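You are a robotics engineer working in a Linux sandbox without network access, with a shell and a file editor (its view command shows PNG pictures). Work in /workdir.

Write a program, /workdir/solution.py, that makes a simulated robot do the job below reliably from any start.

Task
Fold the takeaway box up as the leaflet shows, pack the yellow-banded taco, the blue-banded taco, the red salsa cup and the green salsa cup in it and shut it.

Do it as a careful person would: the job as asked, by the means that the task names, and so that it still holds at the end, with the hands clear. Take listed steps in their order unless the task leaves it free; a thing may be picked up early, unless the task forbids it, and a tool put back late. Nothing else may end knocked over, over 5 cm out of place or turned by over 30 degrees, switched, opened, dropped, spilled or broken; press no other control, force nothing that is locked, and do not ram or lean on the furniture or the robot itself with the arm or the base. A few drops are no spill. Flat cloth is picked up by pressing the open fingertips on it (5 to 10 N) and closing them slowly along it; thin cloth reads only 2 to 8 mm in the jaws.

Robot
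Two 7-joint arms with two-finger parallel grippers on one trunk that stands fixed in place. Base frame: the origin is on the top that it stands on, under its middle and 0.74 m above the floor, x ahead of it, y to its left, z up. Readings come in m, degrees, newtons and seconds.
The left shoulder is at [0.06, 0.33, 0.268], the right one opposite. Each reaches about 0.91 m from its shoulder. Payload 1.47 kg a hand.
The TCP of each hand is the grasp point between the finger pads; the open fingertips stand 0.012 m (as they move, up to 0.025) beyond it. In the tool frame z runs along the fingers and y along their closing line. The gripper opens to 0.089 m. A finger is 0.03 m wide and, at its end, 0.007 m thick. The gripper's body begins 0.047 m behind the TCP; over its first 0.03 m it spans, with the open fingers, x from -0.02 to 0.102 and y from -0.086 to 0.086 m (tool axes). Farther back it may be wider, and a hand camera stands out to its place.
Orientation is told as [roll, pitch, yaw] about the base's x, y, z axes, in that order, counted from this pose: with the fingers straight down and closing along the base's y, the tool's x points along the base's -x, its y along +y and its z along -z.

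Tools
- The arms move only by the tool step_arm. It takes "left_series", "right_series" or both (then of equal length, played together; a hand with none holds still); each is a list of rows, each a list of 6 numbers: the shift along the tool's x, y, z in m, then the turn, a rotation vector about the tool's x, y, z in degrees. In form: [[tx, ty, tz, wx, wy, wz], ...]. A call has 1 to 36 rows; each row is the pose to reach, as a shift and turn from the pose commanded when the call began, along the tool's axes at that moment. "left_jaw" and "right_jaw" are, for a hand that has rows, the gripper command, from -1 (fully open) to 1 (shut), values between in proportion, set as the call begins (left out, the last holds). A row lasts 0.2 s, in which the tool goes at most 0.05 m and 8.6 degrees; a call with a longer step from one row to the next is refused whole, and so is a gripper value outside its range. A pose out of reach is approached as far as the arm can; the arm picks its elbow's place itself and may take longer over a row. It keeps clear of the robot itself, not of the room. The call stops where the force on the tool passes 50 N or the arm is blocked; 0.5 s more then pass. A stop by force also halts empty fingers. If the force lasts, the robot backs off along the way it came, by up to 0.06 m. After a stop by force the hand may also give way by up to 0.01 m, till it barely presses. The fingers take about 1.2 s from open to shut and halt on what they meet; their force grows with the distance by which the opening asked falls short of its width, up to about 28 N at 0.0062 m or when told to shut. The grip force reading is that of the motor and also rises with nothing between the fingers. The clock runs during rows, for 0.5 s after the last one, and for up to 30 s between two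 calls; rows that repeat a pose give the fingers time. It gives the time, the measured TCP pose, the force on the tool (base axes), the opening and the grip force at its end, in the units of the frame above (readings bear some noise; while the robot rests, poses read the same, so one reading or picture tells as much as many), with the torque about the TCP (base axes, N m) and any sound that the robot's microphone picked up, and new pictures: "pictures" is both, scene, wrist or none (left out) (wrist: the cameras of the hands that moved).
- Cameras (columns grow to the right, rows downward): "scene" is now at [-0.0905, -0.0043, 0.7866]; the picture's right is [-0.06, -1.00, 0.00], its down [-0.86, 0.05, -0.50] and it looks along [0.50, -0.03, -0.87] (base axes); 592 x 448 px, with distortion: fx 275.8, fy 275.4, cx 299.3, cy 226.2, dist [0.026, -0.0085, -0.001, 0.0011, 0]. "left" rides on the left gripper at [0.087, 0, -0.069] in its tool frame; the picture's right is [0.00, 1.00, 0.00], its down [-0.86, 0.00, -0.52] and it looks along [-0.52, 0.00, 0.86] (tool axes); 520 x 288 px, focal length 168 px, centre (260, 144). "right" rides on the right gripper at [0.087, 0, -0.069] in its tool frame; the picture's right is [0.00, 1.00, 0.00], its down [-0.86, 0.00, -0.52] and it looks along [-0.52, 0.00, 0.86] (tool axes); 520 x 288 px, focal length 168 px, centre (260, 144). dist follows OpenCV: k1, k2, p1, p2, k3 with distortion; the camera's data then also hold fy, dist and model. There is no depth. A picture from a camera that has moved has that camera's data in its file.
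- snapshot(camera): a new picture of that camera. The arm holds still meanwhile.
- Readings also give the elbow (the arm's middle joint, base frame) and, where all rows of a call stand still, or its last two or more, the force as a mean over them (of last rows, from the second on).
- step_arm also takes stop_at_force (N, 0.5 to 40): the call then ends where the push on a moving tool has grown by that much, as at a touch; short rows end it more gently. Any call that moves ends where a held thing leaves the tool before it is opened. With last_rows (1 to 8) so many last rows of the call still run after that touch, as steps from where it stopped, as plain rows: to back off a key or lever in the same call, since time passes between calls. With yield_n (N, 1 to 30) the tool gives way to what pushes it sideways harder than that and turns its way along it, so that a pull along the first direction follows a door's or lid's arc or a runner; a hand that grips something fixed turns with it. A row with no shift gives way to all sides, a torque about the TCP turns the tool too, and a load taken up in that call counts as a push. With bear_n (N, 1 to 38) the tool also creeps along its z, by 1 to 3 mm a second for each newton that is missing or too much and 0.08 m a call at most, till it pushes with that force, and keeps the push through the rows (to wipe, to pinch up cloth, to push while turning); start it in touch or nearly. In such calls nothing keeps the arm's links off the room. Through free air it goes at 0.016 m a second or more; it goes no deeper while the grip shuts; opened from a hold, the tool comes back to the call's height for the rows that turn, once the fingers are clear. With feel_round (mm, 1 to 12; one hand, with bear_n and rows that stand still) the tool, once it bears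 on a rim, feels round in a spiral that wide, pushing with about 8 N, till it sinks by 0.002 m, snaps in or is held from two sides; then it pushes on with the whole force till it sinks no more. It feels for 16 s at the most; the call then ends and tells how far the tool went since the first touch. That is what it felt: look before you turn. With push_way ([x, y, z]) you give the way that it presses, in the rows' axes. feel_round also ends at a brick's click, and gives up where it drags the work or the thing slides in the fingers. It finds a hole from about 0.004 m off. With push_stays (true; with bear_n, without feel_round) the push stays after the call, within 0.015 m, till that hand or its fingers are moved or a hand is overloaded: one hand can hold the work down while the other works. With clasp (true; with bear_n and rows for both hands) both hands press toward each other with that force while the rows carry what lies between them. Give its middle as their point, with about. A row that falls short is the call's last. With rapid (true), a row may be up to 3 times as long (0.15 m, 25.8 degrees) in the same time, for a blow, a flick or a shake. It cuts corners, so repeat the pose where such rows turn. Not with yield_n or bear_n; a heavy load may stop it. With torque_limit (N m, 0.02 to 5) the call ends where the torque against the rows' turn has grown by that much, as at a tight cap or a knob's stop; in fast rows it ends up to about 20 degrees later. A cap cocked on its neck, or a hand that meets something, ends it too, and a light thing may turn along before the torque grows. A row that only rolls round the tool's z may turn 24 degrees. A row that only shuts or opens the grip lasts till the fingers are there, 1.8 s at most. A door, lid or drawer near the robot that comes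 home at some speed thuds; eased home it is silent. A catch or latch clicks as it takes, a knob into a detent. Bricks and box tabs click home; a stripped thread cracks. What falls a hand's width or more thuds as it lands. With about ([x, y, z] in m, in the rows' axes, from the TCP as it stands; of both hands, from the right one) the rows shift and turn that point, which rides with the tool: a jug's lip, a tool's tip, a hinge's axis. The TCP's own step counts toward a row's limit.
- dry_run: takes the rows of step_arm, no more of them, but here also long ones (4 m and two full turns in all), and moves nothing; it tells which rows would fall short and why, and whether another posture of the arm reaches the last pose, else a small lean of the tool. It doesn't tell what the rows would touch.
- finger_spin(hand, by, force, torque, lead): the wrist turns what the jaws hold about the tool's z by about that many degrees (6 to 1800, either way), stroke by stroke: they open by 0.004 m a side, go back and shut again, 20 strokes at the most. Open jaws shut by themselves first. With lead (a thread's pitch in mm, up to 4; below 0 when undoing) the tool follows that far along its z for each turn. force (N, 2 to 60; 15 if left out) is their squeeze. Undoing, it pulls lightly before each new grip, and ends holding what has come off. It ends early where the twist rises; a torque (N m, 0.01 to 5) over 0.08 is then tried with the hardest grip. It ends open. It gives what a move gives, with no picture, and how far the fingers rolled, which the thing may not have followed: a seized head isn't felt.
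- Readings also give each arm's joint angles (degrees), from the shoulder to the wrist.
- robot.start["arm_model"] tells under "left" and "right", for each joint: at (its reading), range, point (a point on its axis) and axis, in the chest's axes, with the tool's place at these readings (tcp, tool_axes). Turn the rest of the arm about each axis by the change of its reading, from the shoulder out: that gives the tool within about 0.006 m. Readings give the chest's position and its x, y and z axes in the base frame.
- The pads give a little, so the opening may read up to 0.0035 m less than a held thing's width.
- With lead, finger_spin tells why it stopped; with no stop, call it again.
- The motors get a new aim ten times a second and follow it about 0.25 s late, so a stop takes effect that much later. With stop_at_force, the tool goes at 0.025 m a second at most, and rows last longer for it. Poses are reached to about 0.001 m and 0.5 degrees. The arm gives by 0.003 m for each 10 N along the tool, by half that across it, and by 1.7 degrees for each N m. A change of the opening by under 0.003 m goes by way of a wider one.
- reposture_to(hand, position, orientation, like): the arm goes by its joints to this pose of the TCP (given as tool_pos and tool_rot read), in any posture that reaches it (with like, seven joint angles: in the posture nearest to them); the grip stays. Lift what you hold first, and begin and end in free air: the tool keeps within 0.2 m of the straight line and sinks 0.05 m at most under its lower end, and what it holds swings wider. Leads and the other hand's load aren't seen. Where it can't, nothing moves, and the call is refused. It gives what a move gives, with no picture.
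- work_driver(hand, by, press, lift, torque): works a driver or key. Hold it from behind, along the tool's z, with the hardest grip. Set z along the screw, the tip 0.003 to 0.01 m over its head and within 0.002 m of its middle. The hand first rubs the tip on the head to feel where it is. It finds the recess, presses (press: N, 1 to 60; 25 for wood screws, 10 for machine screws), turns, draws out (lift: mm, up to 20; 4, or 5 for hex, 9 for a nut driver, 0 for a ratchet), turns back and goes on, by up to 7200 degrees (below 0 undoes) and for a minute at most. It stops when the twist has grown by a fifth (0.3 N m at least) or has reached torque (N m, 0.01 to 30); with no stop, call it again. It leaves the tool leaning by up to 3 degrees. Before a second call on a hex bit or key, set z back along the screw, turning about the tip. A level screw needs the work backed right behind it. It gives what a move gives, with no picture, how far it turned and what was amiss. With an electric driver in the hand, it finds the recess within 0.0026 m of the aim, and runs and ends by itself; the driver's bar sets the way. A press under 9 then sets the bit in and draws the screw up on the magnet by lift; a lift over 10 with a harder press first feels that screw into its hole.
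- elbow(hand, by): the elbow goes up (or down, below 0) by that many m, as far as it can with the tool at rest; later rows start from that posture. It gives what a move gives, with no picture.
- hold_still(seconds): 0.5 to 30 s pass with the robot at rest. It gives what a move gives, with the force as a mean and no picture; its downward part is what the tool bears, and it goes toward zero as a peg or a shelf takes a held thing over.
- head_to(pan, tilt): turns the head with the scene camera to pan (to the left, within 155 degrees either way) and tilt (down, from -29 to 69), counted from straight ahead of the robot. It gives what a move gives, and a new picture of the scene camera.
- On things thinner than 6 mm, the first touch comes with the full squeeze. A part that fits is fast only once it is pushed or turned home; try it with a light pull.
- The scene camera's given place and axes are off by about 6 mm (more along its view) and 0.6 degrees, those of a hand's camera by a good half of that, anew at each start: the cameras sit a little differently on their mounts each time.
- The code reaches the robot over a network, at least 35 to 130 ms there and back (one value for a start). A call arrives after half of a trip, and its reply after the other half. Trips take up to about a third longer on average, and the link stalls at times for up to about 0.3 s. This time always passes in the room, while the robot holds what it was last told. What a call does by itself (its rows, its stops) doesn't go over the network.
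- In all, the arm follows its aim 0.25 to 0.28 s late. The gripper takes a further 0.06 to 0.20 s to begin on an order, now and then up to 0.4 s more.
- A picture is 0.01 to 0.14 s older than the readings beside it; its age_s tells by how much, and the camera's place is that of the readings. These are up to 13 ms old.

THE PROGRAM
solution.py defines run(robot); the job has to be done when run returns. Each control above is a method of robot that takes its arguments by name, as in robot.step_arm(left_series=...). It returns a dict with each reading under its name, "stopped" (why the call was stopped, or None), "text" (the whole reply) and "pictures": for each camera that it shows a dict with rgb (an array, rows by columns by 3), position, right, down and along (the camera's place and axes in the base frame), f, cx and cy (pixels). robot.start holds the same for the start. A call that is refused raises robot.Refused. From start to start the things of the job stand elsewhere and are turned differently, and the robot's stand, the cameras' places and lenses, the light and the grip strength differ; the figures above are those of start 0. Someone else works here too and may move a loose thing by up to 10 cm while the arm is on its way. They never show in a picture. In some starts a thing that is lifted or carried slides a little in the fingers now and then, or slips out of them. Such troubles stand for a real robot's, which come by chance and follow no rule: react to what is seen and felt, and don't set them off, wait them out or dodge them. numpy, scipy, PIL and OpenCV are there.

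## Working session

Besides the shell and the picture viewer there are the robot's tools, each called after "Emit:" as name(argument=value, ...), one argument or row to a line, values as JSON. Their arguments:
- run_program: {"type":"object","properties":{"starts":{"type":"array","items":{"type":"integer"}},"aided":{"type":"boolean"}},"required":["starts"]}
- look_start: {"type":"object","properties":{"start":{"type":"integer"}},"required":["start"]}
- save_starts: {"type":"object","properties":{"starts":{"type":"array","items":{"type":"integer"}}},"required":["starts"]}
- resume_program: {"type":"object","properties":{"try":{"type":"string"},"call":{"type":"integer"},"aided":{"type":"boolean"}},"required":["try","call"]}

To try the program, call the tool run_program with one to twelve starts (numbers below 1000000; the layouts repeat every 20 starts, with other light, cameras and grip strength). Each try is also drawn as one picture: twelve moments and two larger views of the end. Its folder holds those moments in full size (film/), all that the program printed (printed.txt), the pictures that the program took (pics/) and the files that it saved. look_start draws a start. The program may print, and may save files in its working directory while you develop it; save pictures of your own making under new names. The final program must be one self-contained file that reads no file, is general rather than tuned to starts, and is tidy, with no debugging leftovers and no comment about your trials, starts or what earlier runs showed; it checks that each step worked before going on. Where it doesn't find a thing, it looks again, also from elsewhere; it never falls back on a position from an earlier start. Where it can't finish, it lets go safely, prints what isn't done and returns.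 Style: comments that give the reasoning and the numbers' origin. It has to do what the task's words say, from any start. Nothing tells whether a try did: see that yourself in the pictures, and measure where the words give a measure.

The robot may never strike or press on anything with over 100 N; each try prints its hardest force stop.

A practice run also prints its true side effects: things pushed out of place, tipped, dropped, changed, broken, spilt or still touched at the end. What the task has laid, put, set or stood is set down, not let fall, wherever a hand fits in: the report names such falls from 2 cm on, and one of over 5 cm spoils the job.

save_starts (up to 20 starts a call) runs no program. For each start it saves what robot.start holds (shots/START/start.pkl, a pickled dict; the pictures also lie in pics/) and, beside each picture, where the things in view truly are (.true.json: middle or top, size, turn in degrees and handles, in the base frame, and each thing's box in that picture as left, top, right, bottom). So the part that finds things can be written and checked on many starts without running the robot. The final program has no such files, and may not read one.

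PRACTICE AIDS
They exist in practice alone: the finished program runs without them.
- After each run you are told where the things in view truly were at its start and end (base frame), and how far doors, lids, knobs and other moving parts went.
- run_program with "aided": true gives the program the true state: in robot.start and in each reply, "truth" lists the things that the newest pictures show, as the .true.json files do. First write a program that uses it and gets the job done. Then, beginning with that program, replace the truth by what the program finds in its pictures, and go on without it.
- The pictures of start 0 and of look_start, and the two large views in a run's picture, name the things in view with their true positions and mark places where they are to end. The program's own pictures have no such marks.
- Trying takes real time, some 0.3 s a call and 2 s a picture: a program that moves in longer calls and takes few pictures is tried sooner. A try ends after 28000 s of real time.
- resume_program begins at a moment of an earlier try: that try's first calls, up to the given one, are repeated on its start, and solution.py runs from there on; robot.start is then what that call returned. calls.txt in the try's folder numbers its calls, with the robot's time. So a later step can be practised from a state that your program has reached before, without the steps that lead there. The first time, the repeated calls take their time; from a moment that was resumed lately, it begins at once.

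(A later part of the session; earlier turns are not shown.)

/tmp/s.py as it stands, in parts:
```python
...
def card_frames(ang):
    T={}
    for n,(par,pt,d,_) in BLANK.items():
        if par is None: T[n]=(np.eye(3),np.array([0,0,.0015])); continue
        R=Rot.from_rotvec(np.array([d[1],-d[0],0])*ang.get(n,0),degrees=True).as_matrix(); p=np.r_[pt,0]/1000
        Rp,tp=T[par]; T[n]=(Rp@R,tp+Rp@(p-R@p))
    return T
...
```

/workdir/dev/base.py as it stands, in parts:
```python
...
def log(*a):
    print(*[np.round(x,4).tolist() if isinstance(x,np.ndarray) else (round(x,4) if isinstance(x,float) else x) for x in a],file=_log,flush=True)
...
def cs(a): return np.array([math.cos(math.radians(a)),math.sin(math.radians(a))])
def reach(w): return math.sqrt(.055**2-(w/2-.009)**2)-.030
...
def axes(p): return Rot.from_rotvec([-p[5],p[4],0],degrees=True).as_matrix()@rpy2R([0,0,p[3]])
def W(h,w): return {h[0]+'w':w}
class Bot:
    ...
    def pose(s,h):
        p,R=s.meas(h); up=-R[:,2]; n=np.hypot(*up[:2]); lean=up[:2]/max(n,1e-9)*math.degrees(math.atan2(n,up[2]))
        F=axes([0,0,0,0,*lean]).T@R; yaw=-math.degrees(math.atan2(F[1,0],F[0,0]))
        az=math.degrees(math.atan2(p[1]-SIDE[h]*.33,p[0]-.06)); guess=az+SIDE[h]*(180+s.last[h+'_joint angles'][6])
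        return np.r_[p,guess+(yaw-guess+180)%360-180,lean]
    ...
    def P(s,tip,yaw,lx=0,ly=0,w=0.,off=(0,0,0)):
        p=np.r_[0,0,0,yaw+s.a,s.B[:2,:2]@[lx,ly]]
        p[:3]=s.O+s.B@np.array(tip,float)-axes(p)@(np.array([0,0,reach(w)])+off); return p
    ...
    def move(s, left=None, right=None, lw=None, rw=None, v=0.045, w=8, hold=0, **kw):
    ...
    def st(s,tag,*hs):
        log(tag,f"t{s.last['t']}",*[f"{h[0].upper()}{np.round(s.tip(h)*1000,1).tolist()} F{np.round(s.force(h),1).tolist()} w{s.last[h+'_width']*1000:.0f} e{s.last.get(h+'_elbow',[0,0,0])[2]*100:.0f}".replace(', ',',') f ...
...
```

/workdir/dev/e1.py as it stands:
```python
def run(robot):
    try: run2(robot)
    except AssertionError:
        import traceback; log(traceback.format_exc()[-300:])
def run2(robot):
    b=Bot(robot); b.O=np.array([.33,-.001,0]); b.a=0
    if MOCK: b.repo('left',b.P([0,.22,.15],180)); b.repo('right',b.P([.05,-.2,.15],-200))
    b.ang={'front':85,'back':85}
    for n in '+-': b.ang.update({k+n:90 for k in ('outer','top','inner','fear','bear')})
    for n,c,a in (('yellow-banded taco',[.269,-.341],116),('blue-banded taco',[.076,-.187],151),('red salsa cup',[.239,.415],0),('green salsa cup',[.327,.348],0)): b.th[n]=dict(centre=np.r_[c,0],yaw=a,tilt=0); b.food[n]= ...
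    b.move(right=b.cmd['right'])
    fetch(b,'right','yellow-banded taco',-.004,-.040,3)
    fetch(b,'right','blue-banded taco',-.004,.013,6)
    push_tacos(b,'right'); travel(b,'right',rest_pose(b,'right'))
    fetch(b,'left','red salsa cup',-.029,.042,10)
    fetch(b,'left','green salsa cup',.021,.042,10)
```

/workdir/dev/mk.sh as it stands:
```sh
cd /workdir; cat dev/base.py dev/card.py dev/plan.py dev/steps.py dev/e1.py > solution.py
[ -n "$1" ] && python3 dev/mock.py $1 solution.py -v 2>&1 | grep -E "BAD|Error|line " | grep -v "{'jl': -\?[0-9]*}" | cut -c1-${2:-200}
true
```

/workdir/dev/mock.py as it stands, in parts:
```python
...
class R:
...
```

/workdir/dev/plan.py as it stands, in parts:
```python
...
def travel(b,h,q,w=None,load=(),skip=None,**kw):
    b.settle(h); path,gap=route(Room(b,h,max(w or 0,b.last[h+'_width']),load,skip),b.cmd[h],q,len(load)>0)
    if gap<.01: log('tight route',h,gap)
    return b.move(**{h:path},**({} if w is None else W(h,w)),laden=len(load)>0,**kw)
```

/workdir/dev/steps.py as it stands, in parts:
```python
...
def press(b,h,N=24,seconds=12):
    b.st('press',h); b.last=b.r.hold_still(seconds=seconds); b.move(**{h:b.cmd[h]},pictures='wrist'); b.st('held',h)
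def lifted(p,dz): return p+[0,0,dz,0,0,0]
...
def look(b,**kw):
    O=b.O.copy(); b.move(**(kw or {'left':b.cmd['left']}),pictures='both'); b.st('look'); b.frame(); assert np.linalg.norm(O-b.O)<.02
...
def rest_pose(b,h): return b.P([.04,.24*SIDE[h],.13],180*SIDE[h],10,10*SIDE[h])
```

```bash
cd /workdir; cat > dev/lid.py <<'E'
def pose_of(p,R,near):
    up=-R[:,2]; n=np.hypot(*up[:2]); lean=up[:2]/max(n,1e-9)*math.degrees(math.atan2(n,up[2]))
    F=axes([0,0,0,0,*lean]).T@R; yaw=-math.degrees(math.atan2(F[1,0],F[0,0]))
    return np.r_[p,near+(yaw-near+180)%360-180,lean]
def tuck_pose(b,k,T,L=0,out=0.,phi=35,y=.015):
    s=SIDE[k]; R,t=card_frames(dict(b.ang,lid=L,tuck=T))['tuck']; c,sn=cs(phi)
    z=np.array([c,-s*sn,0]); x=np.array([sn,s*c,0]); A=b.B@R@np.c_[x,np.cross(z,x),z]
    tip=b.O+b.B@(R@np.array([-.2455-.016,s*y,0])+t)
    return pose_of(tip-A[:,2]*(reach(0)+out),A,270*s+b.a)
def take_tuck(b,k):
    travel(b,k,tuck_pose(b,k,0,out=.07),w=.04); b.move(**{k:tuck_pose(b,k,0)},hold=1); b.move(**{k:tuck_pose(b,k,0)},**W(k,0),hold=4); b.st('pinch',k)
def fold_wing(b,h,top=168,seconds=10):
    s=SIDE[h]; k=OTHER[h]; go=lambda p,**kw:b.move(**{h:p},**kw); R,t=card_frames(b.ang)['lid']
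    def at(a,u=.038,r=.08):
        c,sn=cs(a); p=R@np.array([-.1225-r,s*(.0865+u*c+.0015*sn),u*sn-.0015*c])+t
        p+=[np.interp(a,[75,105],[-.008,.008]),.015*s,0]
        return b.P(p,270*s,np.interp(a,[0,60,120,160],[-5,0,24,32]),s*np.interp(a,[0,90,160],[8,16,10]))
    travel(b,h,lifted(at(-30,.045),.07),w=0)
    go([at(-30,.04)]+[at(a,np.interp(a,[0,40],[.033,.038])) for a in range(-12,46,8)],hold=1,pictures='both'); b.st('wing',k,h)
    go([at(a) for a in range(52,110,8)],hold=1,pictures='both'); b.st('wing',k,h)
    go([at(a) for a in np.linspace(116,top,8)],hold=2,pictures='both'); b.st('wing',k,h)
    press(b,h,seconds=seconds)
    go([at(a) for a in np.linspace(top,70,8)]+[at(62,.06),lifted(at(62,.07),.03)],hold=1,pictures='both'); b.st('rel',k,h)
    b.ang['wing'+'+-'[s<0]]=92
def leave_tuck(b,k,T=0):
    b.move(**{k:b.cmd[k]},**W(k,.04),hold=3); b.move(**{k:tuck_pose(b,k,T,out=.07)},pictures='both'); b.st('free',k)
def crease_tuck(b,k,top=105):
    go=lambda p,**kw:b.move(**{k:p},**kw)
    go([tuck_pose(b,k,T,-5*T/top) for T in np.linspace(0,50,8)],hold=1,pictures='both'); b.st('tuck',k)
    go([tuck_pose(b,k,T,-5*T/top) for T in np.linspace(57,top,8)],hold=2,pictures='both'); b.st('tuck',k)
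    press(b,k,seconds=8)
    go([tuck_pose(b,k,T,-5*(T-58)/(top-58)) for T in np.linspace(top,58,7)],hold=1); leave_tuck(b,k,58); b.ang['tuck']=58
def shut(b,h):
    s=SIDE[h]; go=lambda p,**kw:b.move(**{h:p},**kw); w=.089
    H=np.array([-.064,.0015])+.0585*cs(180-b.ang['back'])
    def F(c,lean): return b.P([c[0],0,c[1]],270*s,lean,0,w,off=(0,s*w/2,0))
    def C(e,T,d=.035): return H+.123*cs(e)+d*cs(e-T)+.0015*cs(e-T+90)
    def at(e,T): return F(C(e,T),np.interp(e,[0,45,70,95],[24,-21,-16,-5]))
    travel(b,h,lifted(at(95,50),.04),w=w)
    go([at(95,50),at(92,66),at(88,77),at(80,81),at(70,84)],v=.01,hold=1,pictures='both'); b.st('shut',h)
    go([at(60,87),at(52,90),at(45,92)],v=.012,hold=1,pictures='both'); b.st('shut',h)
    go([at(38,95),at(32,98),at(27,99)],v=.012,hold=1,pictures='both'); b.st('shut',h)
    go([at(22,99),at(18,98)],v=.006,hold=1,pictures='both'); b.st('shut',h)
    c=C(18,98)
    go([F(c+[.004,.002],0)],w=2,hold=1,pictures='both'); b.st('shut',h)
    go([F(c+[.03,.002],0)],v=.006,hold=1,pictures='both'); b.st('shut',h)
    go([F([c[0]+.03,.0605],0)],v=.002,hold=1,pictures='both'); b.st('shut',h)
    go([F([c[0]+.03,.056],0)],v=.002,hold=1,pictures='both'); b.st('shut',h)
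    press(b,h,seconds=15)
    go([F([c[0]+.03,.075],0),F([c[0]+.03,.2],0)],v=.01,hold=3,pictures='both'); b.st('up',h)
    press(b,h,seconds=20); look(b)
E
python3 - <<'E'
s=open('dev/e1.py').read()
s=s[:s.index("    for n,c,a in")]+"""    b.move(right=b.cmd['right'])
    travel(b,'left',rest_pose(b,'left'))
    take_tuck(b,'right'); fold_wing(b,'left'); leave_tuck(b,'right'); travel(b,'right',rest_pose(b,'right')); look(b)
    take_tuck(b,'left'); fold_wing(b,'right'); travel(b,'right',b.P([.05,-.25,.12],-110,0,-15))
    crease_tuck(b,'left'); look(b)
    shut(b,'left')
"""
open('dev/e1.py','w').write(s)
E
sed -i 's#dev/steps.py dev/e1.py#dev/steps.py dev/lid.py dev/e1.py#' dev/mk.sh
sh dev/mk.sh 9 230; cat /tmp/mock/log.txt | grep -i tight
```

```text
6 t=12 take_tuck:438 BAD {'body:rtuck': 5} ('r', [0.247, -0.03, 0.218], [30, -45, 21, 164, 56, 41, 100])
7 t=14 take_tuck:438 BAD {'body:rtuck': 2} ('r', [0.247, -0.03, 0.218], [30, -45, 21, 164, 56, 41, 100])
8 t=18 travel:214 BAD {'body:rtuck': 2} ('l', [0.22, 0.142, 0.231], [15, -64, 25, 160, 28, 74, 113])
9 t=21 fold_wing:446 BAD {'body:rtuck': 2} ('l', [0.271, 0.134, 0.165], [11, -45, 27, 163, 35, 56, 102])
10 t=23 fold_wing:447 BAD {'body:rtuck': 2} ('l', [0.306, 0.096, 0.165], [5, -15, 24, 142, 31, 66, 102])
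11 t=26 fold_wing:448 BAD {'body:rtuck': 2} ('l', [0.284, 0.068, 0.161], [6, -3, 27, 133, 27, 75, 109])
13 t=37 press:267 BAD {'body:rtuck': 2} ('l', [0.284, 0.068, 0.161], [6, -3, 27, 133, 27, 75, 109])
14 t=39 fold_wing:450 BAD {'body:rtuck': 2} ('l', [0.307, 0.14, 0.198], [5, -38, 23, 154, 31, 60, 99])
15 t=41 leave_tuck:453 BAD {'body:rtuck': 5} ('r', [0.247, -0.03, 0.218], [30, -45, 21, 164, 56, 41, 100])
20 t=50 take_tuck:438 BAD {'body:ltuck': 5} ('l', [0.247, 0.028, 0.218], [19, -48, 30, 162, 63, 48, 95])
21 t=51 take_tuck:438 BAD {'body:ltuck': 2} ('l', [0.247, 0.028, 0.218], [19, -48, 30, 162, 63, 48, 95])
22 t=56 travel:214 BAD {'body:ltuck': 2} ('r', [0.22, -0.144, 0.231], [19, -63, 22, 160, 25, 73, 116])
23 t=58 fold_wing:446 BAD {'body:ltuck': 2} ('r', [0.271, -0.136, 0.165], [16, -43, 22, 164, 30, 54, 105])
24 t=61 fold_wing:447 BAD {'body:ltuck': 2} ('r', [0.306, -0.098, 0.165], [12, -14, 17, 142, 29, 65, 103])
25 t=63 fold_wing:448 BAD {'body:ltuck': 2} ('r', [0.284, -0.07, 0.161], [14, -3, 19, 133, 27, 74, 109])
27 t=74 press:267 BAD {'body:ltuck': 2} ('r', [0.284, -0.07, 0.161], [14, -3, 19, 133, 27, 74, 109])
28 t=77 fold_wing:450 BAD {'body:ltuck': 2} ('r', [0.307, -0.142, 0.198], [11, -37, 17, 155, 27, 59, 102])
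29 t=82 travel:214 BAD {'body:ltuck': 2} ('r', [0.38, -0.257, 0.143], [36, -25, -32, 155, 3, 45, -65])
30 t=85 crease_tuck:456 BAD {'body:ltuck': 2} ('l', [0.269, 0.028, 0.208], [9, -9, 17, 139, 53, 79, 104])
31 t=87 crease_tuck:457 BAD {'body:lwing+': 3} ('l', [0.275, 0.028, 0.178], [5, 31, 14, 122, 55, 105, 120])
33 t=96 press:267 BAD {'body:lwing+': 3} ('l', [0.275, 0.028, 0.178], [5, 31, 14, 122, 55, 105, 120])
34 t=98 crease_tuck:459 BAD {'body:lwing+': 3} ('l', [0.279, 0.028, 0.204], [8, 1, 15, 134, 52, 85, 107])
39 t=108 shut:467 BAD {'body:ltuck': 0} ('l', [0.291, -0.001, 0.168], [7, -22, 53, 145, 5, 41, 146])
40 t=110 shut:468 BAD {'body:ltuck': 1} ('l', [0.327, -0.001, 0.117], [-12, -12, 69, 147, -15, 27, 161])
41 t=111 shut:469 BAD {'body:llid': 1} ('l', [0.338, -0.001, 0.092], [-17, 11, 67, 137, -21, 39, 156])
42 t=113 shut:470 BAD {'body:llid': 1} ('l', [0.342, -0.001, 0.08], [-15, 21, 64, 131, -21, 46, 153])
43 t=114 shut:472 BAD {'body:llid': 3} ('l', [0.345, -0.001, 0.078], [-13, 18, 62, 134, -24, 40, 157])
49 t=139 shut:477 BAD {'body:ltuck': 2} ('l', [0.371, -0.001, 0.212], [-30, -8, 74, 122, 8, 61, 130])
```

Emit:
resume_program(
  try="052_start9",
  call=215,
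  aided=true,
)

```text
start 9: the program ran to its end; ended at 578 s after 35 calls; force stops 0; side effects: none; picture: runs/053_start9/film.png
truly, at the start (base frame, m): takeaway box middle [0.252, 0.03, 0.002], turned 53.0 degrees; yellow-banded taco middle [0.269, -0.341, 0.014], turned 116.0 degrees; takeaway box inside top [0.248, 0.032, 0.003], turned 53.0 degrees; blue-banded taco middle [0.076, -0.187, 0.014], turned 151.0 degrees; red salsa cup middle [0.239, 0.415, 0.015], turned 137.0 degrees; green salsa cup middle [0.327, 0.348, 0.015], turned 154.0 degrees; takeaway box front wall middle [0.326, -0.026, 0.002], turned to 0.0 degrees (shut 90.0, open 0.0); takeaway box right front ear middle [0.399, 0.074, 0.002], turned to -0.0 degrees (shut 90.0, open 0.0); takeaway box right inner wall middle [0.367, 0.183, 0.002], turned to 0.0 degrees (shut 90.0, open 0.0); takeaway box left front ear middle [0.251, -0.124, 0.002], turned to -0.0 degrees (shut 90.0, open 0.0); takeaway box right wall top middle [0.348, 0.158, 0.002], turned to 0.0 degrees (shut 90.0, open 0.0); takeaway box right outer wall middle [0.328, 0.132, 0.002], turned to 0.0 degrees (shut 90.0, open 0.0); takeaway box right back ear middle [0.252, 0.184, 0.002], turned to 0.0 degrees (shut 90.0, open 0.0); takeaway box right lid wing middle [0.168, 0.228, 0.002], turned to 0.0 degrees (shut 90.0, open 0.0); takeaway box left outer wall middle [0.175, -0.072, 0.002], turned to 0.0 degrees (shut 90.0, open 0.0); takeaway box left wall top middle [0.156, -0.098, 0.002], turned to 0.0 degrees (shut 90.0, open 0.0)
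truly, at the end (base frame, m): takeaway box middle [0.31, -0.001, 0.002], turned 89.0 degrees; yellow-banded taco middle [0.308, -0.064, 0.017], turned 179.0 degrees; takeaway box inside top [0.306, -0.001, 0.003], turned 89.0 degrees; blue-banded taco middle [0.31, -0.025, 0.017], turned -1.0 degrees; red salsa cup middle [0.284, 0.041, 0.018], turned 135.0 degrees; green salsa cup middle [0.337, 0.04, 0.018], turned 154.0 degrees; takeaway box tuck flap middle [0.255, 0.0, 0.201], turned to 49.1 degrees (shut 90.0, open 0.0); takeaway box right lid wing middle [0.262, 0.084, 0.124], turned to 97.4 degrees (shut 90.0, open 0.0); takeaway box lid middle [0.239, 0.0, 0.122], turned to 1.4 degrees (shut 90.0, open 0.0); takeaway box right wall top middle [0.311, 0.095, 0.06], turned to 85.7 degrees (shut 90.0, open 0.0); takeaway box left wall top middle [0.309, -0.096, 0.06], turned to 80.1 degrees (shut 90.0, open 0.0); takeaway box left front ear middle [0.347, -0.096, 0.032], turned to 89.5 degrees (shut 90.0, open 0.0); takeaway box left lid wing middle [0.26, -0.086, 0.124], turned to 93.3 degrees (shut 90.0, open 0.0); takeaway box left outer wall middle [0.309, -0.099, 0.031], turned to 89.6 degrees (shut 90.0, open 0.0); takeaway box right inner wall middle [0.311, 0.091, 0.032], turned to 93.6 degrees (shut 90.0, open 0.0); takeaway box right outer wall middle [0.311, 0.098, 0.031], turned to 89.5 degrees (shut 90.0, open 0.0)
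truly, parts that move: takeaway box front wall turns from 90 (shut) to 0 (open) degrees: 0 at the start, 0 to 84.8 on the way, 84.8 at the end; takeaway box right front ear turns from 90 (shut) to 0 (open) degrees: -0 at the start, -0 to 89.5 on the way, 89.5 at the end; takeaway box right inner wall turns from 90 (shut) to 0 (open) degrees: 0 at the start, 0 to 93.6 on the way, 93.6 at the end; takeaway box left front ear turns from 90 (shut) to 0 (open) degrees: -0 at the start, -0 to 89.5 on the way, 89.5 at the end; takeaway box right wall top turns from 90 (shut) to 0 (open) degrees: 0 at the start, 0 to 85.7 on the way, 85.7 at the end; takeaway box right outer wall turns from 90 (shut) to 0 (open) degrees: 0 at the start, 0 to 89.5 on the way, 89.5 at the end; takeaway box right back ear turns from 90 (shut) to 0 (open) degrees: 0 at the start, 0 to 89.5 on the way, 89.5 at the end; takeaway box right lid wing turns from 90 (shut) to 0 (open) degrees: 0 at the start, 0 to 162.8 on the way, 97.4 at the end
```

```bash
cd /workdir; cat > dev/lg.sh <<'E'
cat $(ls -d /workdir/runs/* | tail -1)/log.txt | sed -E 's/ (BE|FE|IW|OW|WT)[+-]=-?[0-9]*//g' | cut -c1-220
E
sh dev/lg.sh
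```

```text
pinch t482.7 R[-78.6,-15.8,198.1] F[-0.4,0.2,0.1] w3 e50 
wing t489.8 R[-77.7,-16.2,197.5] F[2.1,-2.0,-0.9] w3 e50 L[-59.1,129.4,140.0] F[-2.3,2.5,0.1] w0 e48 BW=85 LW-=1 L=-1 LW+=33 box=[(0.336,-0.003,0.002,89.0,0)]
wing t492.2 R[-78.1,-16.2,197.6] F[0.6,-2.4,-0.5] w3 e50 L[-30.8,89.9,142.9] F[0.4,1.7,0.7] w0 e51 BW=85 LW-=1 L=-1 LW+=107 TF=1 box=[(0.337,-0.003,0.002,89.0,0)]
wing t494.8 R[-78.5,-15.6,197.7] F[-1.0,-0.4,0.2] w3 e50 L[-57.3,63.7,140.3] F[1.6,0.3,1.1] w0 e52 BW=85 LW-=1 LW+=163 box=[(0.333,-0.001,0.002,90.0,0)]
press t494.8 L[-57.3,63.7,140.3] F[1.6,0.3,1.1] w0 e52 BW=85 LW-=1 LW+=163 box=[(0.333,-0.001,0.002,90.0,0)]
held t506.2 L[-57.2,63.7,140.3] F[0.7,0.7,0.9] w0 e52 BW=85 LW-=1 LW+=163 box=[(0.333,-0.001,0.002,90.0,0)]
rel t509.0 R[-78.4,-15.5,197.7] F[-0.5,0.7,-0.7] w3 e50 L[-23.7,136.1,174.1] F[-0.5,0.0,-0.3] w0 e48 BW=85 LW-=1 L=1 LW+=97 box=[(0.332,-0.001,0.002,90.0,0)]
free t512.0 R[-82.5,-54.5,256.0] F[0.0,-0.2,-0.1] w40 e45 BW=85 FW=85 LW-=1 L=1 LW+=97 box=[(0.332,-0.001,0.002,90.0,0)]
look t518.5 LW-=1 L=1 LW+=97 box=[(0.332,-0.001,0.002,90.0,0)]
frame [0.332, -0.001, 0.0] -0.5846
pinch t525.8 L[-80.7,14.2,196.6] F[0.1,0.1,-0.1] w3 e48 
wing t532.9 L[-80.3,14.5,196.4] F[2.4,0.2,-0.5] w3 e49 R[-56.2,-131.6,142.0] F[-3.6,-1.0,-0.1] w0 e51 BW=85 LW-=37 L=-1 LW+=97 TF=1 box=[(0.336,0.0,0.002,91.0,0)]
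wing t535.3 L[-80.9,14.6,196.4] F[0.7,2.4,-0.4] w3 e48 R[-28.2,-92.3,143.1] F[0.3,-1.9,-0.9] w0 e55 BW=85 LW-=103 L=-1 LW+=97 TF=1 box=[(0.336,0.0,0.002,90.0,0)]
wing t537.9 L[-81.1,14.2,196.6] F[-1.1,0.4,0.4] w3 e48 R[-55.4,-64.5,140.9] F[1.3,0.2,0.3] w0 e56 BW=85 FW=85 LW-=156 LW+=97 TF=1 box=[(0.333,-0.002,0.002,89.0,0)]
press t537.9 R[-55.4,-64.5,140.9] F[1.3,0.2,0.3] w0 e56 BW=85 FW=85 LW-=156 LW+=97 TF=1 box=[(0.333,-0.002,0.002,89.0,0)]
held t549.3 R[-55.4,-64.6,140.8] F[1.3,-0.1,0.2] w0 e56 BW=85 FW=85 LW-=156 LW+=97 TF=1 box=[(0.333,-0.002,0.002,89.0,0)]
rel t552.1 L[-80.9,14.2,196.7] F[-0.7,0.5,-0.3] w3 e48 R[-22.0,-138.3,174.9] F[-0.4,0.4,0.2] w0 e51 BW=85 LW-=93 LW+=97 box=[(0.332,-0.002,0.002,89.0,0)]
tuck t559.9 L[-73.2,13.9,193.3] F[-0.1,1.6,0.8] w3 e45 BW=85 LW-=93 L=11 LW+=97 TF=36 box=[(0.307,-0.001,0.002,90.0,0)]
tuck t562.5 L[-74.9,14.2,182.4] F[0.6,1.6,7.5] w3 e34 BW=85 FW=85 LW-=93 L=9 LW+=97 TF=92 box=[(0.305,-0.001,0.002,89.0,0)]
press t562.5 L[-74.9,14.2,182.4] F[0.6,1.6,7.5] w3 e34 BW=85 FW=85 LW-=93 L=9 LW+=97 TF=92 box=[(0.305,-0.001,0.002,89.0,0)]
held t571.9 L[-74.8,14.1,182.4] F[0.8,1.6,7.7] w3 e34 BW=85 FW=85 LW-=93 L=9 LW+=97 TF=92 box=[(0.305,-0.001,0.002,89.0,0)]
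free t577.1 L[-21.8,54.5,227.0] F[-0.4,-0.4,0.6] w40 e44 LW-=93 L=1 LW+=97 TF=49 box=[(0.31,-0.001,0.002,89.0,0)]
look t577.9 LW-=93 L=1 LW+=97 TF=49 box=[(0.31,-0.001,0.002,89.0,0)]
frame [0.31, -0.001, 0.0] -1.0
ine 277, in look
    O=b.O.copy(); b.move(**(kw or {'left':b.cmd['left']}),pictures='both'); b.st('look'); b.frame(); assert np.linalg.norm(O-b.O)<.02
                                                                                                            ^^^^^^^^^^^^^^^^^^^^^^^^^
AssertionError
```

```bash
cd /workdir; tail -1 runs/053_start9/calls.txt; python3 - <<'E'
s=open('dev/e1.py').read()
s=s[:s.index("    travel(b,'left',rest_pose")]+"""    b.O=np.array([.31,-.001,0]); b.a=-1; b.ang.update({'wing+':95,'wing-':95,'tuck':49})
    shut(b,'left')
"""
open('dev/e1.py','w').write(s)
E
sed -i 's/lifted(at(95,50),.04)/lifted(at(95,45),.04)/; s/go(\[at(95,50),/go([at(95,45),/' dev/lid.py; sh dev/mk.sh
```

```text
250 577.9 s step_arm
```

Emit:
resume_program(
  try="053_start9",
  call=250,
  aided=true,
)

```text
start 9: the program ran to its end; ended at 644 s after 16 calls; force stops 0; side effects: none; picture: runs/054_start9/film.png
truly, at the start (base frame, m): takeaway box middle [0.252, 0.03, 0.002], turned 53.0 degrees; yellow-banded taco middle [0.269, -0.341, 0.014], turned 116.0 degrees; takeaway box inside top [0.248, 0.032, 0.003], turned 53.0 degrees; blue-banded taco middle [0.076, -0.187, 0.014], turned 151.0 degrees; red salsa cup middle [0.239, 0.415, 0.015], turned 137.0 degrees; green salsa cup middle [0.327, 0.348, 0.015], turned 154.0 degrees; takeaway box front wall middle [0.326, -0.026, 0.002], turned to 0.0 degrees (shut 90.0, open 0.0); takeaway box right front ear middle [0.399, 0.074, 0.002], turned to -0.0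 degrees (shut 90.0, open 0.0); takeaway box right inner wall middle [0.367, 0.183, 0.002], turned to 0.0 degrees (shut 90.0, open 0.0); takeaway box left front ear middle [0.251, -0.124, 0.002], turned to -0.0 degrees (shut 90.0, open 0.0); takeaway box right wall top middle [0.348, 0.158, 0.002], turned to 0.0 degrees (shut 90.0, open 0.0); takeaway box right outer wall middle [0.328, 0.132, 0.002], turned to 0.0 degrees (shut 90.0, open 0.0); takeaway box right back ear middle [0.252, 0.184, 0.002], turned to 0.0 degrees (shut 90.0, open 0.0); takeaway box right lid wing middle [0.168, 0.228, 0.002], turned to 0.0 degrees (shut 90.0, open 0.0); takeaway box left outer wall middle [0.175, -0.072, 0.002], turned to 0.0 degrees (shut 90.0, open 0.0); takeaway box left wall top middle [0.156, -0.098, 0.002], turned to 0.0 degrees (shut 90.0, open 0.0)
truly, at the end (base frame, m): takeaway box middle [0.317, -0.002, 0.002], turned 88.0 degrees; yellow-banded taco middle [0.315, -0.069, 0.017], turned 178.0 degrees; takeaway box tuck flap middle [0.381, -0.004, 0.126], turned to 46.4 degrees (shut 90.0, open 0.0); takeaway box lid middle [0.305, -0.002, 0.095], turned to 53.8 degrees (shut 90.0, open 0.0); takeaway box right lid wing middle [0.321, 0.082, 0.079], turned to 97.2 degrees (shut 90.0, open 0.0); takeaway box left lid wing middle [0.316, -0.09, 0.079], turned to 88.9 degrees (shut 90.0, open 0.0); takeaway box right wall top middle [0.32, 0.093, 0.06], turned to 85.4 degrees (shut 90.0, open 0.0); takeaway box left wall top middle [0.314, -0.097, 0.06], turned to 80.1 degrees (shut 90.0, open 0.0); takeaway box front wall middle [0.383, -0.004, 0.03], turned to 85.0 degrees (shut 90.0, open 0.0); takeaway box left front ear middle [0.352, -0.099, 0.032], turned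 to 89.5 degrees (shut 90.0, open 0.0); takeaway box right inner wall middle [0.32, 0.089, 0.032], turned to 93.9 degrees (shut 90.0, open 0.0); takeaway box left inner wall middle [0.314, -0.094, 0.032], turned to 99.1 degrees (shut 90.0, open 0.0); takeaway box left outer wall middle [0.314, -0.101, 0.031], turned to 89.6 degrees (shut 90.0, open 0.0); takeaway box back wall middle [0.253, 0.0, 0.031], turned to 91.3 degrees (shut 90.0, open 0.0); takeaway box right outer wall middle [0.32, 0.096, 0.031], turned to 89.5 degrees (shut 90.0, open 0.0)
truly, parts that move: takeaway box front wall turns from 90 (shut) to 0 (open) degrees: 0 at the start, 0 to 85 on the way, 85 at the end; takeaway box right front ear turns from 90 (shut) to 0 (open) degrees: -0 at the start, -0 to 89.5 on the way, 89.5 at the end; takeaway box right inner wall turns from 90 (shut) to 0 (open) degrees: 0 at the start, 0 to 93.9 on the way, 93.9 at the end; takeaway box left front ear turns from 90 (shut) to 0 (open) degrees: -0 at the start, -0 to 89.5 on the way, 89.5 at the end; takeaway box right wall top turns from 90 (shut) to 0 (open) degrees: 0 at the start, 0 to 85.7 on the way, 85.4 at the end; takeaway box right outer wall turns from 90 (shut) to 0 (open) degrees: 0 at the start, 0 to 89.5 on the way, 89.5 at the end; takeaway box right back ear turns from 90 (shut) to 0 (open) degrees: 0 at the start, 0 to 89.6 on the way, 89.6 at the end; takeaway box right lid wing turns from 90 (shut) to 0 (open) degrees: 0 at the start, 0 to 162.8 on the way, 97.2 at the end
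```

```bash
cd /workdir; sh dev/lg.sh
```

```text
shut t589.7 L[-34.2,0.1,157.2] F[0.1,-0.5,2.2] w89 e56 BW=91 FW=85 LW-=93 L=20 LW+=97 TF=83 box=[(0.31,-0.001,0.002,89.0,0)]
shut t591.9 L[1.8,-0.2,107.2] F[3.0,-1.5,3.2] w89 e56 BW=91 FW=85 LW-=93 L=48 LW+=97 TF=82 box=[(0.301,-0.001,0.002,90.0,0)]
shut t593.3 L[8.3,-0.8,80.8] F[2.1,0.2,1.4] w89 e56 BW=91 FW=85 LW-=93 L=67 LW+=97 TF=73 box=[(0.292,-0.001,0.002,89.0,0)]
shut t594.7 L[12.3,-0.3,67.9] F[1.7,0.9,0.7] w89 e55 FW=85 LW-=93 L=76 LW+=97 TF=67 box=[(0.29,-0.001,0.002,89.0,0)]
shut t596.1 L[14.6,-0.9,66.2] F[-1.5,1.0,4.0] w89 e55 FW=85 LW-=91 L=82 LW+=97 TF=54 box=[(0.29,-0.001,0.002,89.0,0)]
shut t597.9 L[40.6,-1.2,66.4] F[-2.0,1.0,3.1] w89 e55 FW=85 LW-=90 L=82 LW+=97 TF=53 box=[(0.315,-0.002,0.002,88.0,0)]
shut t599.3 L[41.7,-1.1,64.2] F[-2.7,2.6,8.0] w89 e55 FW=85 LW-=89 L=84 LW+=97 TF=44 box=[(0.316,-0.002,0.002,88.0,0)]
shut t600.7 L[41.6,-1.6,62.4] F[-4.7,2.8,14.3] w89 e55 FW=85 LW-=89 L=86 LW+=97 TF=35 box=[(0.316,-0.002,0.002,88.0,0)]
press t600.7 L[41.6,-1.6,62.4] F[-4.7,2.8,14.3] w89 e55 FW=85 LW-=89 L=86 LW+=97 TF=35 box=[(0.316,-0.002,0.002,88.0,0)]
held t617.1 L[41.7,-1.8,62.2] F[-4.5,1.9,12.8] w89 e54 FW=85 LW-=89 L=86 LW+=97 TF=34 box=[(0.317,-0.003,0.002,88.0,0)]
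up t621.3 L[41.5,-0.7,199.1] F[-0.2,0.3,0.1] w89 e56 FW=85 LW-=89 L=54 LW+=97 TF=46 box=[(0.317,-0.002,0.002,88.0,0)]
press t621.3 L[41.5,-0.7,199.1] F[-0.2,0.3,0.1] w89 e56 FW=85 LW-=89 L=54 LW+=97 TF=46 box=[(0.317,-0.002,0.002,88.0,0)]
held t642.7 L[41.5,-0.7,199.0] F[-0.2,-0.1,-0.1] w89 e56 FW=85 LW-=89 L=54 LW+=97 TF=46 box=[(0.317,-0.002,0.002,88.0,0)]
look t643.5 FW=85 LW-=89 L=54 LW+=97 TF=46 box=[(0.317,-0.002,0.002,88.0,0)]
frame [0.317, -0.002, 0.0] -2.0
```

```bash
cd /workdir; python3 - <<'E'
s=open('dev/lid.py').read()
s=s[:s.index("def shut(b,h):")]+'''def shut(b,h):
    s=SIDE[h]; k=OTHER[h]; go=lambda p,**kw:b.move(**{h:p},**kw); w=.062
    def H(e): return np.array([-.064,.0015])+.0585*cs(np.interp(e,[82,92],[89,180-b.ang['back']]))
    def F(c,lean,ly=0): return b.P([c[0],0,c[1]],270*s,lean,ly*s,w,off=(0,s*w/2,0))
    def C(e,T,d=.035): return H(e)+.123*cs(e)+d*cs(e-T)+.0015*cs(e-T+90)
    def at(e,T): return F(C(e,T),np.interp(e,[18,70,95],[19,12,0]),np.interp(e,[25,50],[0,10]))
    S=lambda x,z,y=0:b.P([x,-y*s,z],0,-15,-8*s,.04,off=(-.015,0,0))
    travel(b,k,S(-.10,.06,.06),w=.04)
    travel(b,h,lifted(at(95,45),.04),w=w)
    go([at(95,45),at(92,66),at(88,77),at(80,81),at(70,84)],v=.01,hold=1,pictures='both'); b.st('shut',h)
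    b.move(**{k:[S(-.085,.03),S(-.067,.028)]},hold=1,pictures='both'); b.st('stop',k)
    go([at(60,87),at(52,90),at(45,92)],v=.012,hold=1,pictures='both'); b.st('shut',h,k)
    go([at(38,95),at(32,98),at(27,100)],v=.012,hold=1,pictures='both'); b.st('shut',h,k)
    go([at(22,100),at(18,98)],v=.006,hold=1,pictures='both'); b.st('shut',h,k)
    c=C(18,98)
    go([F(c+[.002,.002],8)],w=3,hold=1,pictures='both'); b.st('shut',h,k)
    go([F(c+[.004,.002],0)],w=2,hold=1,pictures='both'); b.st('shut',h,k)
    go([F(c+[.014,.002],-3)],v=.004,hold=1,pictures='both'); b.st('shut',h,k)
    go([F(c+[.014,.002],-6)],w=1,hold=1,pictures='both'); b.st('shut',h,k)
    go([F(c+[.014,.002],-9)],w=1,hold=1,pictures='both'); b.st('shut',h,k)
    press(b,h,seconds=15)
    go([F(c+[.014,.02],-9),F(c+[.014,.12],0)],v=.005,hold=3,pictures='both'); b.st('up',h)
    b.move(**{k:[S(-.085,.03),S(-.10,.1,.1)]})
    press(b,h,seconds=20); look(b)
'''
open('dev/lid.py','w').write(s)
E
sh dev/mk.sh 9 | grep -E "hh|arms|post|base|err"
```

```text
4 t=14 travel:214 BAD {'post': 14} ('r', [0.188, -0.062, 0.079], [70, -24, -5, 172, -35, 22, -82])
7 t=23 shut:470 BAD {'hh': 13, 'post': 4, 'body:ltuck': 6, 'body:rlid': 1} ('r', [0.222, -0.002, 0.047], [62, -1, -1, 158, -46, 13, -73])
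15 t=35 shut:479 BAD {'hh': 13, 'body:rlid': 1} ('l', [0.352, -0.002, 0.081], [19, 7, 31, 139, -20, 31, 156])
17 t=51 press:267 BAD {'hh': 13, 'body:rlid': 1} ('l', [0.352, -0.002, 0.081], [19, 7, 31, 139, -20, 31, 156])
18 t=58 shut:481 BAD {'hh': 14, 'body:rlid': 1} ('l', [0.355, -0.002, 0.204], [17, -4, 31, 125, 2, 59, 136])
19 t=59 shut:482 BAD {'post': 4, 'jl': 4, 'body:rlid': 1} ('r', [0.188, -0.102, 0.119], [71, -47, -6, 177, -25, 39, -94])
```

```bash
cd /workdir; python3 - <<'E'
s=open('dev/lid.py').read()
s=s.replace("S=lambda x,z,y=0:b.P([x,-y*s,z],0,-15,-8*s,.04,off=(-.015,0,0))","S=lambda x,z,y=0:b.P([x,-y*s,z],25*s,-11,y*s*150,.04,off=(-.015,0,0))-[0,0,0,25*s*(1-y/.16),0,0]")
s=s.replace("S=lambda x,z,y=0:b.P([x,-y*s,z],25*s,-11,y*s*150,.04,off=(-.015,0,0))-[0,0,0,25*s*(1-y/.16),0,0]","S=lambda x,z,y=0:b.P([x,-y*s,z],-y*s*200,-11+60*y,y*s*80,.04,off=(-.015,0,0))")
s=s.replace("travel(b,k,S(-.10,.06,.06),w=.04)","travel(b,k,S(-.07,.06,.17),w=.04)")
s=s.replace("[S(-.085,.03),S(-.067,.028)]","[S(-.078,.035,.10),S(-.075,.03),S(-.067,.028)]")
s=s.replace("[S(-.085,.03),S(-.10,.1,.1)]","[S(-.075,.03),S(-.078,.035,.10),S(-.07,.06,.17)]")
open('dev/lid.py','w').write(s)
E
sh dev/mk.sh 9 | grep -E "hh|arms|post|base|err"
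```

```text
5 t=16 travel:214 BAD {'hh': 6, 'body:rlid': 1} ('l', [0.221, 0.004, 0.27], [17, -37, 36, 138, 30, 68, 127])
6 t=20 shut:469 BAD {'hh': 6, 'body:ltuck': 6, 'body:rlid': 1} ('l', [0.297, 0.003, 0.195], [8, -12, 36, 133, 26, 61, 119])
7 t=22 shut:470 BAD {'hh': 5, 'body:ltuck': 6, 'body:rlid': 0, 'body:rtuck': 1} ('r', [0.224, 0.001, 0.049], [75, 1, -9, 152, -25, 25, -91])
8 t=24 shut:471 BAD {'hh': 9, 'body:ltuck': 2, 'body:rlid': 1} ('l', [0.335, 0.002, 0.15], [7, 3, 36, 128, 17, 57, 122])
12 t=31 shut:476 BAD {'hh': 9, 'body:rlid': 1} ('l', [0.345, -0.002, 0.086], [15, 8, 34, 135, -7, 39, 144])
13 t=32 shut:477 BAD {'hh': 11, 'body:rlid': 1} ('l', [0.354, -0.002, 0.085], [16, 8, 33, 135, -12, 36, 147])
14 t=33 shut:478 BAD {'hh': 10, 'arms': 13, 'body:rlid': 1} ('l', [0.353, -0.002, 0.083], [17, 8, 32, 137, -16, 33, 151])
15 t=35 shut:479 BAD {'hh': 6, 'arms': 6, 'body:rlid': 1} ('l', [0.352, -0.002, 0.081], [19, 7, 31, 139, -20, 31, 156])
17 t=51 press:267 BAD {'hh': 6, 'arms': 6, 'body:rlid': 1} ('l', [0.352, -0.002, 0.081], [19, 7, 31, 139, -20, 31, 156])
18 t=57 shut:481 BAD {'hh': 7, 'arms': 5, 'body:rlid': 1} ('l', [0.355, -0.002, 0.204], [17, -4, 31, 125, 2, 59, 136])
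```

Emit:
resume_program(
  try="053_start9",
  call=250,
  aided=true,
)

```text
start 9: the program ran to its end; ended at 658 s after 22 calls; force stops 0; side effects: none; picture: runs/055_start9/film.png
truly, at the start (base frame, m): takeaway box middle [0.252, 0.03, 0.002], turned 53.0 degrees; yellow-banded taco middle [0.269, -0.341, 0.014], turned 116.0 degrees; takeaway box inside top [0.248, 0.032, 0.003], turned 53.0 degrees; blue-banded taco middle [0.076, -0.187, 0.014], turned 151.0 degrees; red salsa cup middle [0.239, 0.415, 0.015], turned 137.0 degrees; green salsa cup middle [0.327, 0.348, 0.015], turned 154.0 degrees; takeaway box front wall middle [0.326, -0.026, 0.002], turned to 0.0 degrees (shut 90.0, open 0.0); takeaway box right front ear middle [0.399, 0.074, 0.002], turned to -0.0 degrees (shut 90.0, open 0.0); takeaway box right inner wall middle [0.367, 0.183, 0.002], turned to 0.0 degrees (shut 90.0, open 0.0); takeaway box left front ear middle [0.251, -0.124, 0.002], turned to -0.0 degrees (shut 90.0, open 0.0); takeaway box right wall top middle [0.348, 0.158, 0.002], turned to 0.0 degrees (shut 90.0, open 0.0); takeaway box right outer wall middle [0.328, 0.132, 0.002], turned to 0.0 degrees (shut 90.0, open 0.0); takeaway box right back ear middle [0.252, 0.184, 0.002], turned to 0.0 degrees (shut 90.0, open 0.0); takeaway box right lid wing middle [0.168, 0.228, 0.002], turned to 0.0 degrees (shut 90.0, open 0.0); takeaway box left outer wall middle [0.175, -0.072, 0.002], turned to 0.0 degrees (shut 90.0, open 0.0); takeaway box left wall top middle [0.156, -0.098, 0.002], turned to 0.0 degrees (shut 90.0, open 0.0)
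truly, at the end (base frame, m): takeaway box middle [0.321, 0.011, 0.002], turned 88.0 degrees; takeaway box tuck flap middle [0.386, 0.009, 0.126], turned to 45.7 degrees (shut 90.0, open 0.0); takeaway box left back ear middle [0.283, -0.083, 0.029], turned to 89.6 degrees (shut 90.0, open 0.0); takeaway box lid middle [0.31, 0.011, 0.095], turned to 53.9 degrees (shut 90.0, open 0.0); takeaway box left wall top middle [0.318, -0.085, 0.06], turned to 80.1 degrees (shut 90.0, open 0.0); takeaway box left lid wing middle [0.321, -0.077, 0.078], turned to 88.8 degrees (shut 90.0, open 0.0); takeaway box left outer wall middle [0.318, -0.088, 0.031], turned to 89.6 degrees (shut 90.0, open 0.0); takeaway box left inner wall middle [0.318, -0.081, 0.032], turned to 99.1 degrees (shut 90.0, open 0.0); takeaway box right lid wing middle [0.326, 0.095, 0.079], turned to 97.1 degrees (shut 90.0, open 0.0); takeaway box front wall middle [0.387, 0.009, 0.03], turned to 86.4 degrees (shut 90.0, open 0.0); takeaway box back wall middle [0.258, 0.013, 0.031], turned to 91.3 degrees (shut 90.0, open 0.0); takeaway box right wall top middle [0.324, 0.106, 0.06], turned to 85.2 degrees (shut 90.0, open 0.0); takeaway box right inner wall middle [0.324, 0.102, 0.032], turned to 94.1 degrees (shut 90.0, open 0.0); takeaway box right outer wall middle [0.324, 0.109, 0.031], turned to 89.5 degrees (shut 90.0, open 0.0)
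truly, parts that move: takeaway box front wall turns from 90 (shut) to 0 (open) degrees: 0 at the start, 0 to 86.4 on the way, 86.4 at the end; takeaway box right front ear turns from 90 (shut) to 0 (open) degrees: -0 at the start, -0 to 89.5 on the way, 89.5 at the end; takeaway box right inner wall turns from 90 (shut) to 0 (open) degrees: 0 at the start, 0 to 94.1 on the way, 94.1 at the end; takeaway box left front ear turns from 90 (shut) to 0 (open) degrees: -0 at the start, -0 to 89.5 on the way, 89.5 at the end; takeaway box right wall top turns from 90 (shut) to 0 (open) degrees: 0 at the start, 0 to 85.7 on the way, 85.2 at the end; takeaway box right outer wall turns from 90 (shut) to 0 (open) degrees: 0 at the start, 0 to 89.5 on the way, 89.5 at the end; takeaway box right back ear turns from 90 (shut) to 0 (open) degrees: 0 at the start, 0 to 0 on the way, 0 at the end; takeaway box right lid wing turns from 90 (shut) to 0 (open) degrees: 0 at the start, 0 to 97.4 on the way, 97.1 at the end
```

```bash
cd /workdir; sh dev/lg.sh
```

```text
tight route right -0.0055
shut t592.3 L[-15.9,-0.4,175.9] F[-0.9,-0.7,2.4] w62 e55 BW=91 FW=85 LW-=93 L=22 LW+=97 TF=80 box=[(0.31,0.004,0.002,88.0,0)]
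stop t595.0 R[-82.0,2.0,26.2] F[-0.4,-0.1,0.5] w40 e56 BW=91 FW=85 L=20 LW+=97 TF=86 box=[(0.314,0.011,0.002,86.0,0)]
shut t597.0 L[21.5,1.2,131.1] F[1.3,1.8,2.9] w63 e55 R[-82.5,1.9,26.5] F[-2.1,0.3,-0.5] w40 e56 BW=91 FW=85 L=44 LW+=97 TF=90 box=[(0.308,0.013,0.002,88.0,0)]
shut t598.8 L[32.0,0.5,92.4] F[3.0,0.7,1.6] w62 e52 R[-82.2,1.7,26.5] F[-1.8,-0.0,0.9] w40 e56 BW=91 FW=85 L=66 LW+=97 TF=88 box=[(0.308,0.013,0.002,88.0,0)]
shut t600.4 L[36.4,0.4,76.0] F[5.1,1.5,3.6] w64 e51 R[-82.4,1.6,26.5] F[-3.2,-1.7,0.9] w40 e56 BW=91 FW=86 L=74 LW+=97 TF=81 box=[(0.308,0.013,0.002,88.0,0)]
shut t602.5 L[34.9,0.1,71.8] F[4.0,1.1,2.5] w64 e53 R[-82.2,1.7,26.4] F[-2.4,-0.0,1.4] w40 e56 BW=91 FW=86 L=76 LW+=97 TF=78 box=[(0.308,0.012,0.002,88.0,0)]
   !! ['stopped in row 4 (left hand): the held thing left the tool; the commanded pose is now the measured one']
shut t604.9 L[33.4,-0.2,66.3] F[0.8,-0.9,1.7] w62 e53 R[-82.3,1.0,25.6] F[-3.6,0.6,0.9] w40 e56 BW=91 FW=86 L=84 LW+=97 TF=53 box=[(0.308,0.012,0.002,88.0,0)]
shut t606.3 L[41.9,-1.3,66.0] F[-4.2,0.4,8.6] w63 e53 R[-81.4,0.4,25.0] F[0.0,-0.2,-0.8] w40 e56 BW=91 FW=86 L=85 LW+=97 TF=39 box=[(0.312,0.011,0.002,88.0,0)]
shut t608.1 L[40.8,-1.4,65.3] F[-4.4,0.4,9.7] w63 e54 R[-81.5,0.5,25.1] F[-0.9,0.1,-0.3] w40 e56 BW=91 FW=86 L=86 LW+=97 TF=36 box=[(0.316,0.011,0.002,88.0,0)]
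shut t610.3 L[42.2,-1.8,62.8] F[-3.4,2.5,9.0] w63 e55 R[-81.4,0.5,25.1] F[-0.0,0.2,-0.6] w40 e56 BW=91 FW=86 L=86 TF=35 box=[(0.321,0.011,0.002,88.0,0)]
press t610.3 L[42.2,-1.8,62.8] F[-3.4,2.5,9.0] w63 e55 BW=91 FW=86 L=86 TF=35 box=[(0.321,0.011,0.002,88.0,0)]
held t626.7 L[42.5,-1.9,62.7] F[-2.7,1.0,8.3] w63 e55 BW=91 FW=86 L=86 TF=35 box=[(0.321,0.011,0.002,88.0,0)]
   !! ['stopped in row 3 (left hand): the held thing left the tool; the commanded pose is now the measured one']
up t633.8 L[44.0,0.2,182.5] F[0.1,0.1,-0.0] w62 e55 BW=91 FW=86 L=54 LW+=97 TF=46 box=[(0.321,0.011,0.002,88.0,0)]
press t635.8 L[44.0,0.0,182.5] F[0.7,0.4,-0.2] w62 e55 
held t657.1 L[44.0,0.2,182.5] F[-0.1,0.2,-0.0] w62 e55 BW=91 FW=86 L=54 LW+=97 TF=46 box=[(0.321,0.011,0.002,88.0,0)]
look t657.9 BW=91 FW=86 L=54 LW+=97 TF=46 box=[(0.321,0.011,0.002,88.0,0)]
frame [0.321, 0.011, 0.0] -1.7445
```

```bash
cd /workdir; python3 - <<'E'
s=open('dev/lid.py').read()
s=s[:s.index("def shut(b,h):")]+'''def shut(b,h):
    s=SIDE[h]; k=OTHER[h]; w=.062; bias=np.zeros(6)
    def go(path,**kw):
        b.move(**{h:[p+bias for p in path]},pictures='both',hold=2,**kw); bias[:2]+=np.clip(path[-1]-b.pose(h),-.003,.003)[:2]; b.st('shut',h,k)
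    def H(e): return np.array([-.064,.0015])+.0585*cs(np.interp(e,[82,92],[89,180-b.ang['back']]))
    def F(c,lean,ly=0): return b.P([c[0],0,c[1]],270*s,lean,ly*s,w,off=(0,s*w/2,0))
    def C(e,T,d=.035): return H(e)+.123*cs(e)+d*cs(e-T)+.0015*cs(e-T+90)
    def at(e,T): return F(C(e,T,np.interp(e,[45,65],[.035,.030])),np.interp(e,[18,75,95],[22,22,5]),np.interp(e,[25,50],[5,12]))
    S=lambda x,z,y=0:b.P([x,-y*s,z],0,-8,-6*s,.04,off=(-.015,0,0))
    travel(b,h,lifted(at(95,45),.04),w=w)
    go([at(95,45),at(92,66),at(88,77),at(80,81),at(70,84),at(62,84)],v=.01)
    b.ang.update(back=91,lid=27,tuck=84)
    travel(b,k,S(-.085,.035,.02),w=.04)
    b.move(**{k:S(-.066,.028)},hold=1); b.move(**{k:2*b.cmd[k]-b.pose(k)},hold=1,pictures='both'); b.st('stop',k)
    b.ang.update(lid=70)
    go([at(52,90),at(45,96)],v=.012)
    go([at(38,102),at(32,106)],v=.012)
    go([at(27,108),at(22,108),at(18,106)],v=.006)
    c=C(18,106)
    go([F(c+[.002,.002],10)],w=3)
    go([F(c+[.006,.002],3)],w=2)
    go([F(c+[.014,.001],0)],v=.004)
    go([F(c+[.018,.001],-3)],w=1)
    go([F(c+[.018,.001],-6)],w=1)
    press(b,h,seconds=15)
    go([F(c+[.018,.02],-6),F(c+[.018,.12],10,10)],v=.005)
    press(b,h,seconds=20); look(b)
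'''
open('dev/lid.py','w').write(s)
E
sh dev/mk.sh 9 | grep -E "hh|arms|post|base|err|body:r"; grep tight /tmp/mock/log.txt
```

```text
7 t=22 shut:473 BAD {'hh': 8} ('r', [0.226, -0.002, 0.049], [77, -2, -14, 157, -18, 16, -100])
8 t=23 shut:473 BAD {'hh': 8} ('r', [0.226, -0.002, 0.049], [77, -2, -14, 157, -18, 16, -100])
9 t=25 shut:475 BAD {'hh': 12} ('l', [0.336, 0.003, 0.151], [11, 6, 29, 124, 22, 63, 117])
12 t=31 shut:479 BAD {'hh': 10} ('l', [0.342, -0.002, 0.091], [20, 11, 27, 128, 3, 49, 134])
13 t=33 shut:480 BAD {'hh': 5} ('l', [0.343, -0.002, 0.087], [22, 9, 27, 133, -3, 41, 140])
14 t=35 shut:481 BAD {'hh': 7} ('l', [0.35, -0.002, 0.084], [22, 9, 26, 134, -6, 39, 142])
15 t=36 shut:482 BAD {'hh': 8} ('l', [0.353, -0.002, 0.083], [23, 8, 26, 135, -10, 36, 146])
16 t=38 shut:483 BAD {'hh': 4, 'arms': 14} ('l', [0.352, -0.002, 0.081], [24, 7, 25, 137, -14, 33, 150])
18 t=54 press:267 BAD {'hh': 4, 'arms': 14} ('l', [0.352, -0.002, 0.081], [24, 7, 25, 137, -14, 33, 150])
19 t=60 shut:485 BAD {'hh': 5, 'arms': 13} ('l', [0.358, 0.002, 0.208], [19, -3, 22, 124, 18, 61, 121])
```

```bash
cd /workdir; python3 - <<'E'
s=open('dev/lid.py').read()
s=s.replace("0,-8,-6*s,.04","0,-13,-8*s,.04")
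s=s.replace("""    go([F(c+[.018,.001],-3)],w=1)
    go([F(c+[.018,.001],-6)],w=1)
""","""    go([F([c[0]+.02,.061],0)],v=.002)
    go([F([c[0]+.02,.0585],0)],v=.002)
    go([F([c[0]+.02,.056],0)],v=.002)
""").replace("F(c+[.018,.02],-6)","F(c+[.02,.02],0)")
open('dev/lid.py','w').write(s)
E
sh dev/mk.sh 9 | grep -E "hh|arms|post|base|err|body:r"; grep tight /tmp/mock/log.txt
```

```text
6 t=21 travel:214 BAD {'post': 10} ('r', [0.205, -0.022, 0.055], [68, -8, -5, 163, -38, 14, -80])
13 t=33 shut:480 BAD {'hh': 13} ('l', [0.343, -0.002, 0.087], [22, 9, 27, 133, -3, 41, 140])
14 t=35 shut:481 BAD {'hh': 15} ('l', [0.35, -0.002, 0.084], [22, 9, 26, 134, -6, 39, 142])
```

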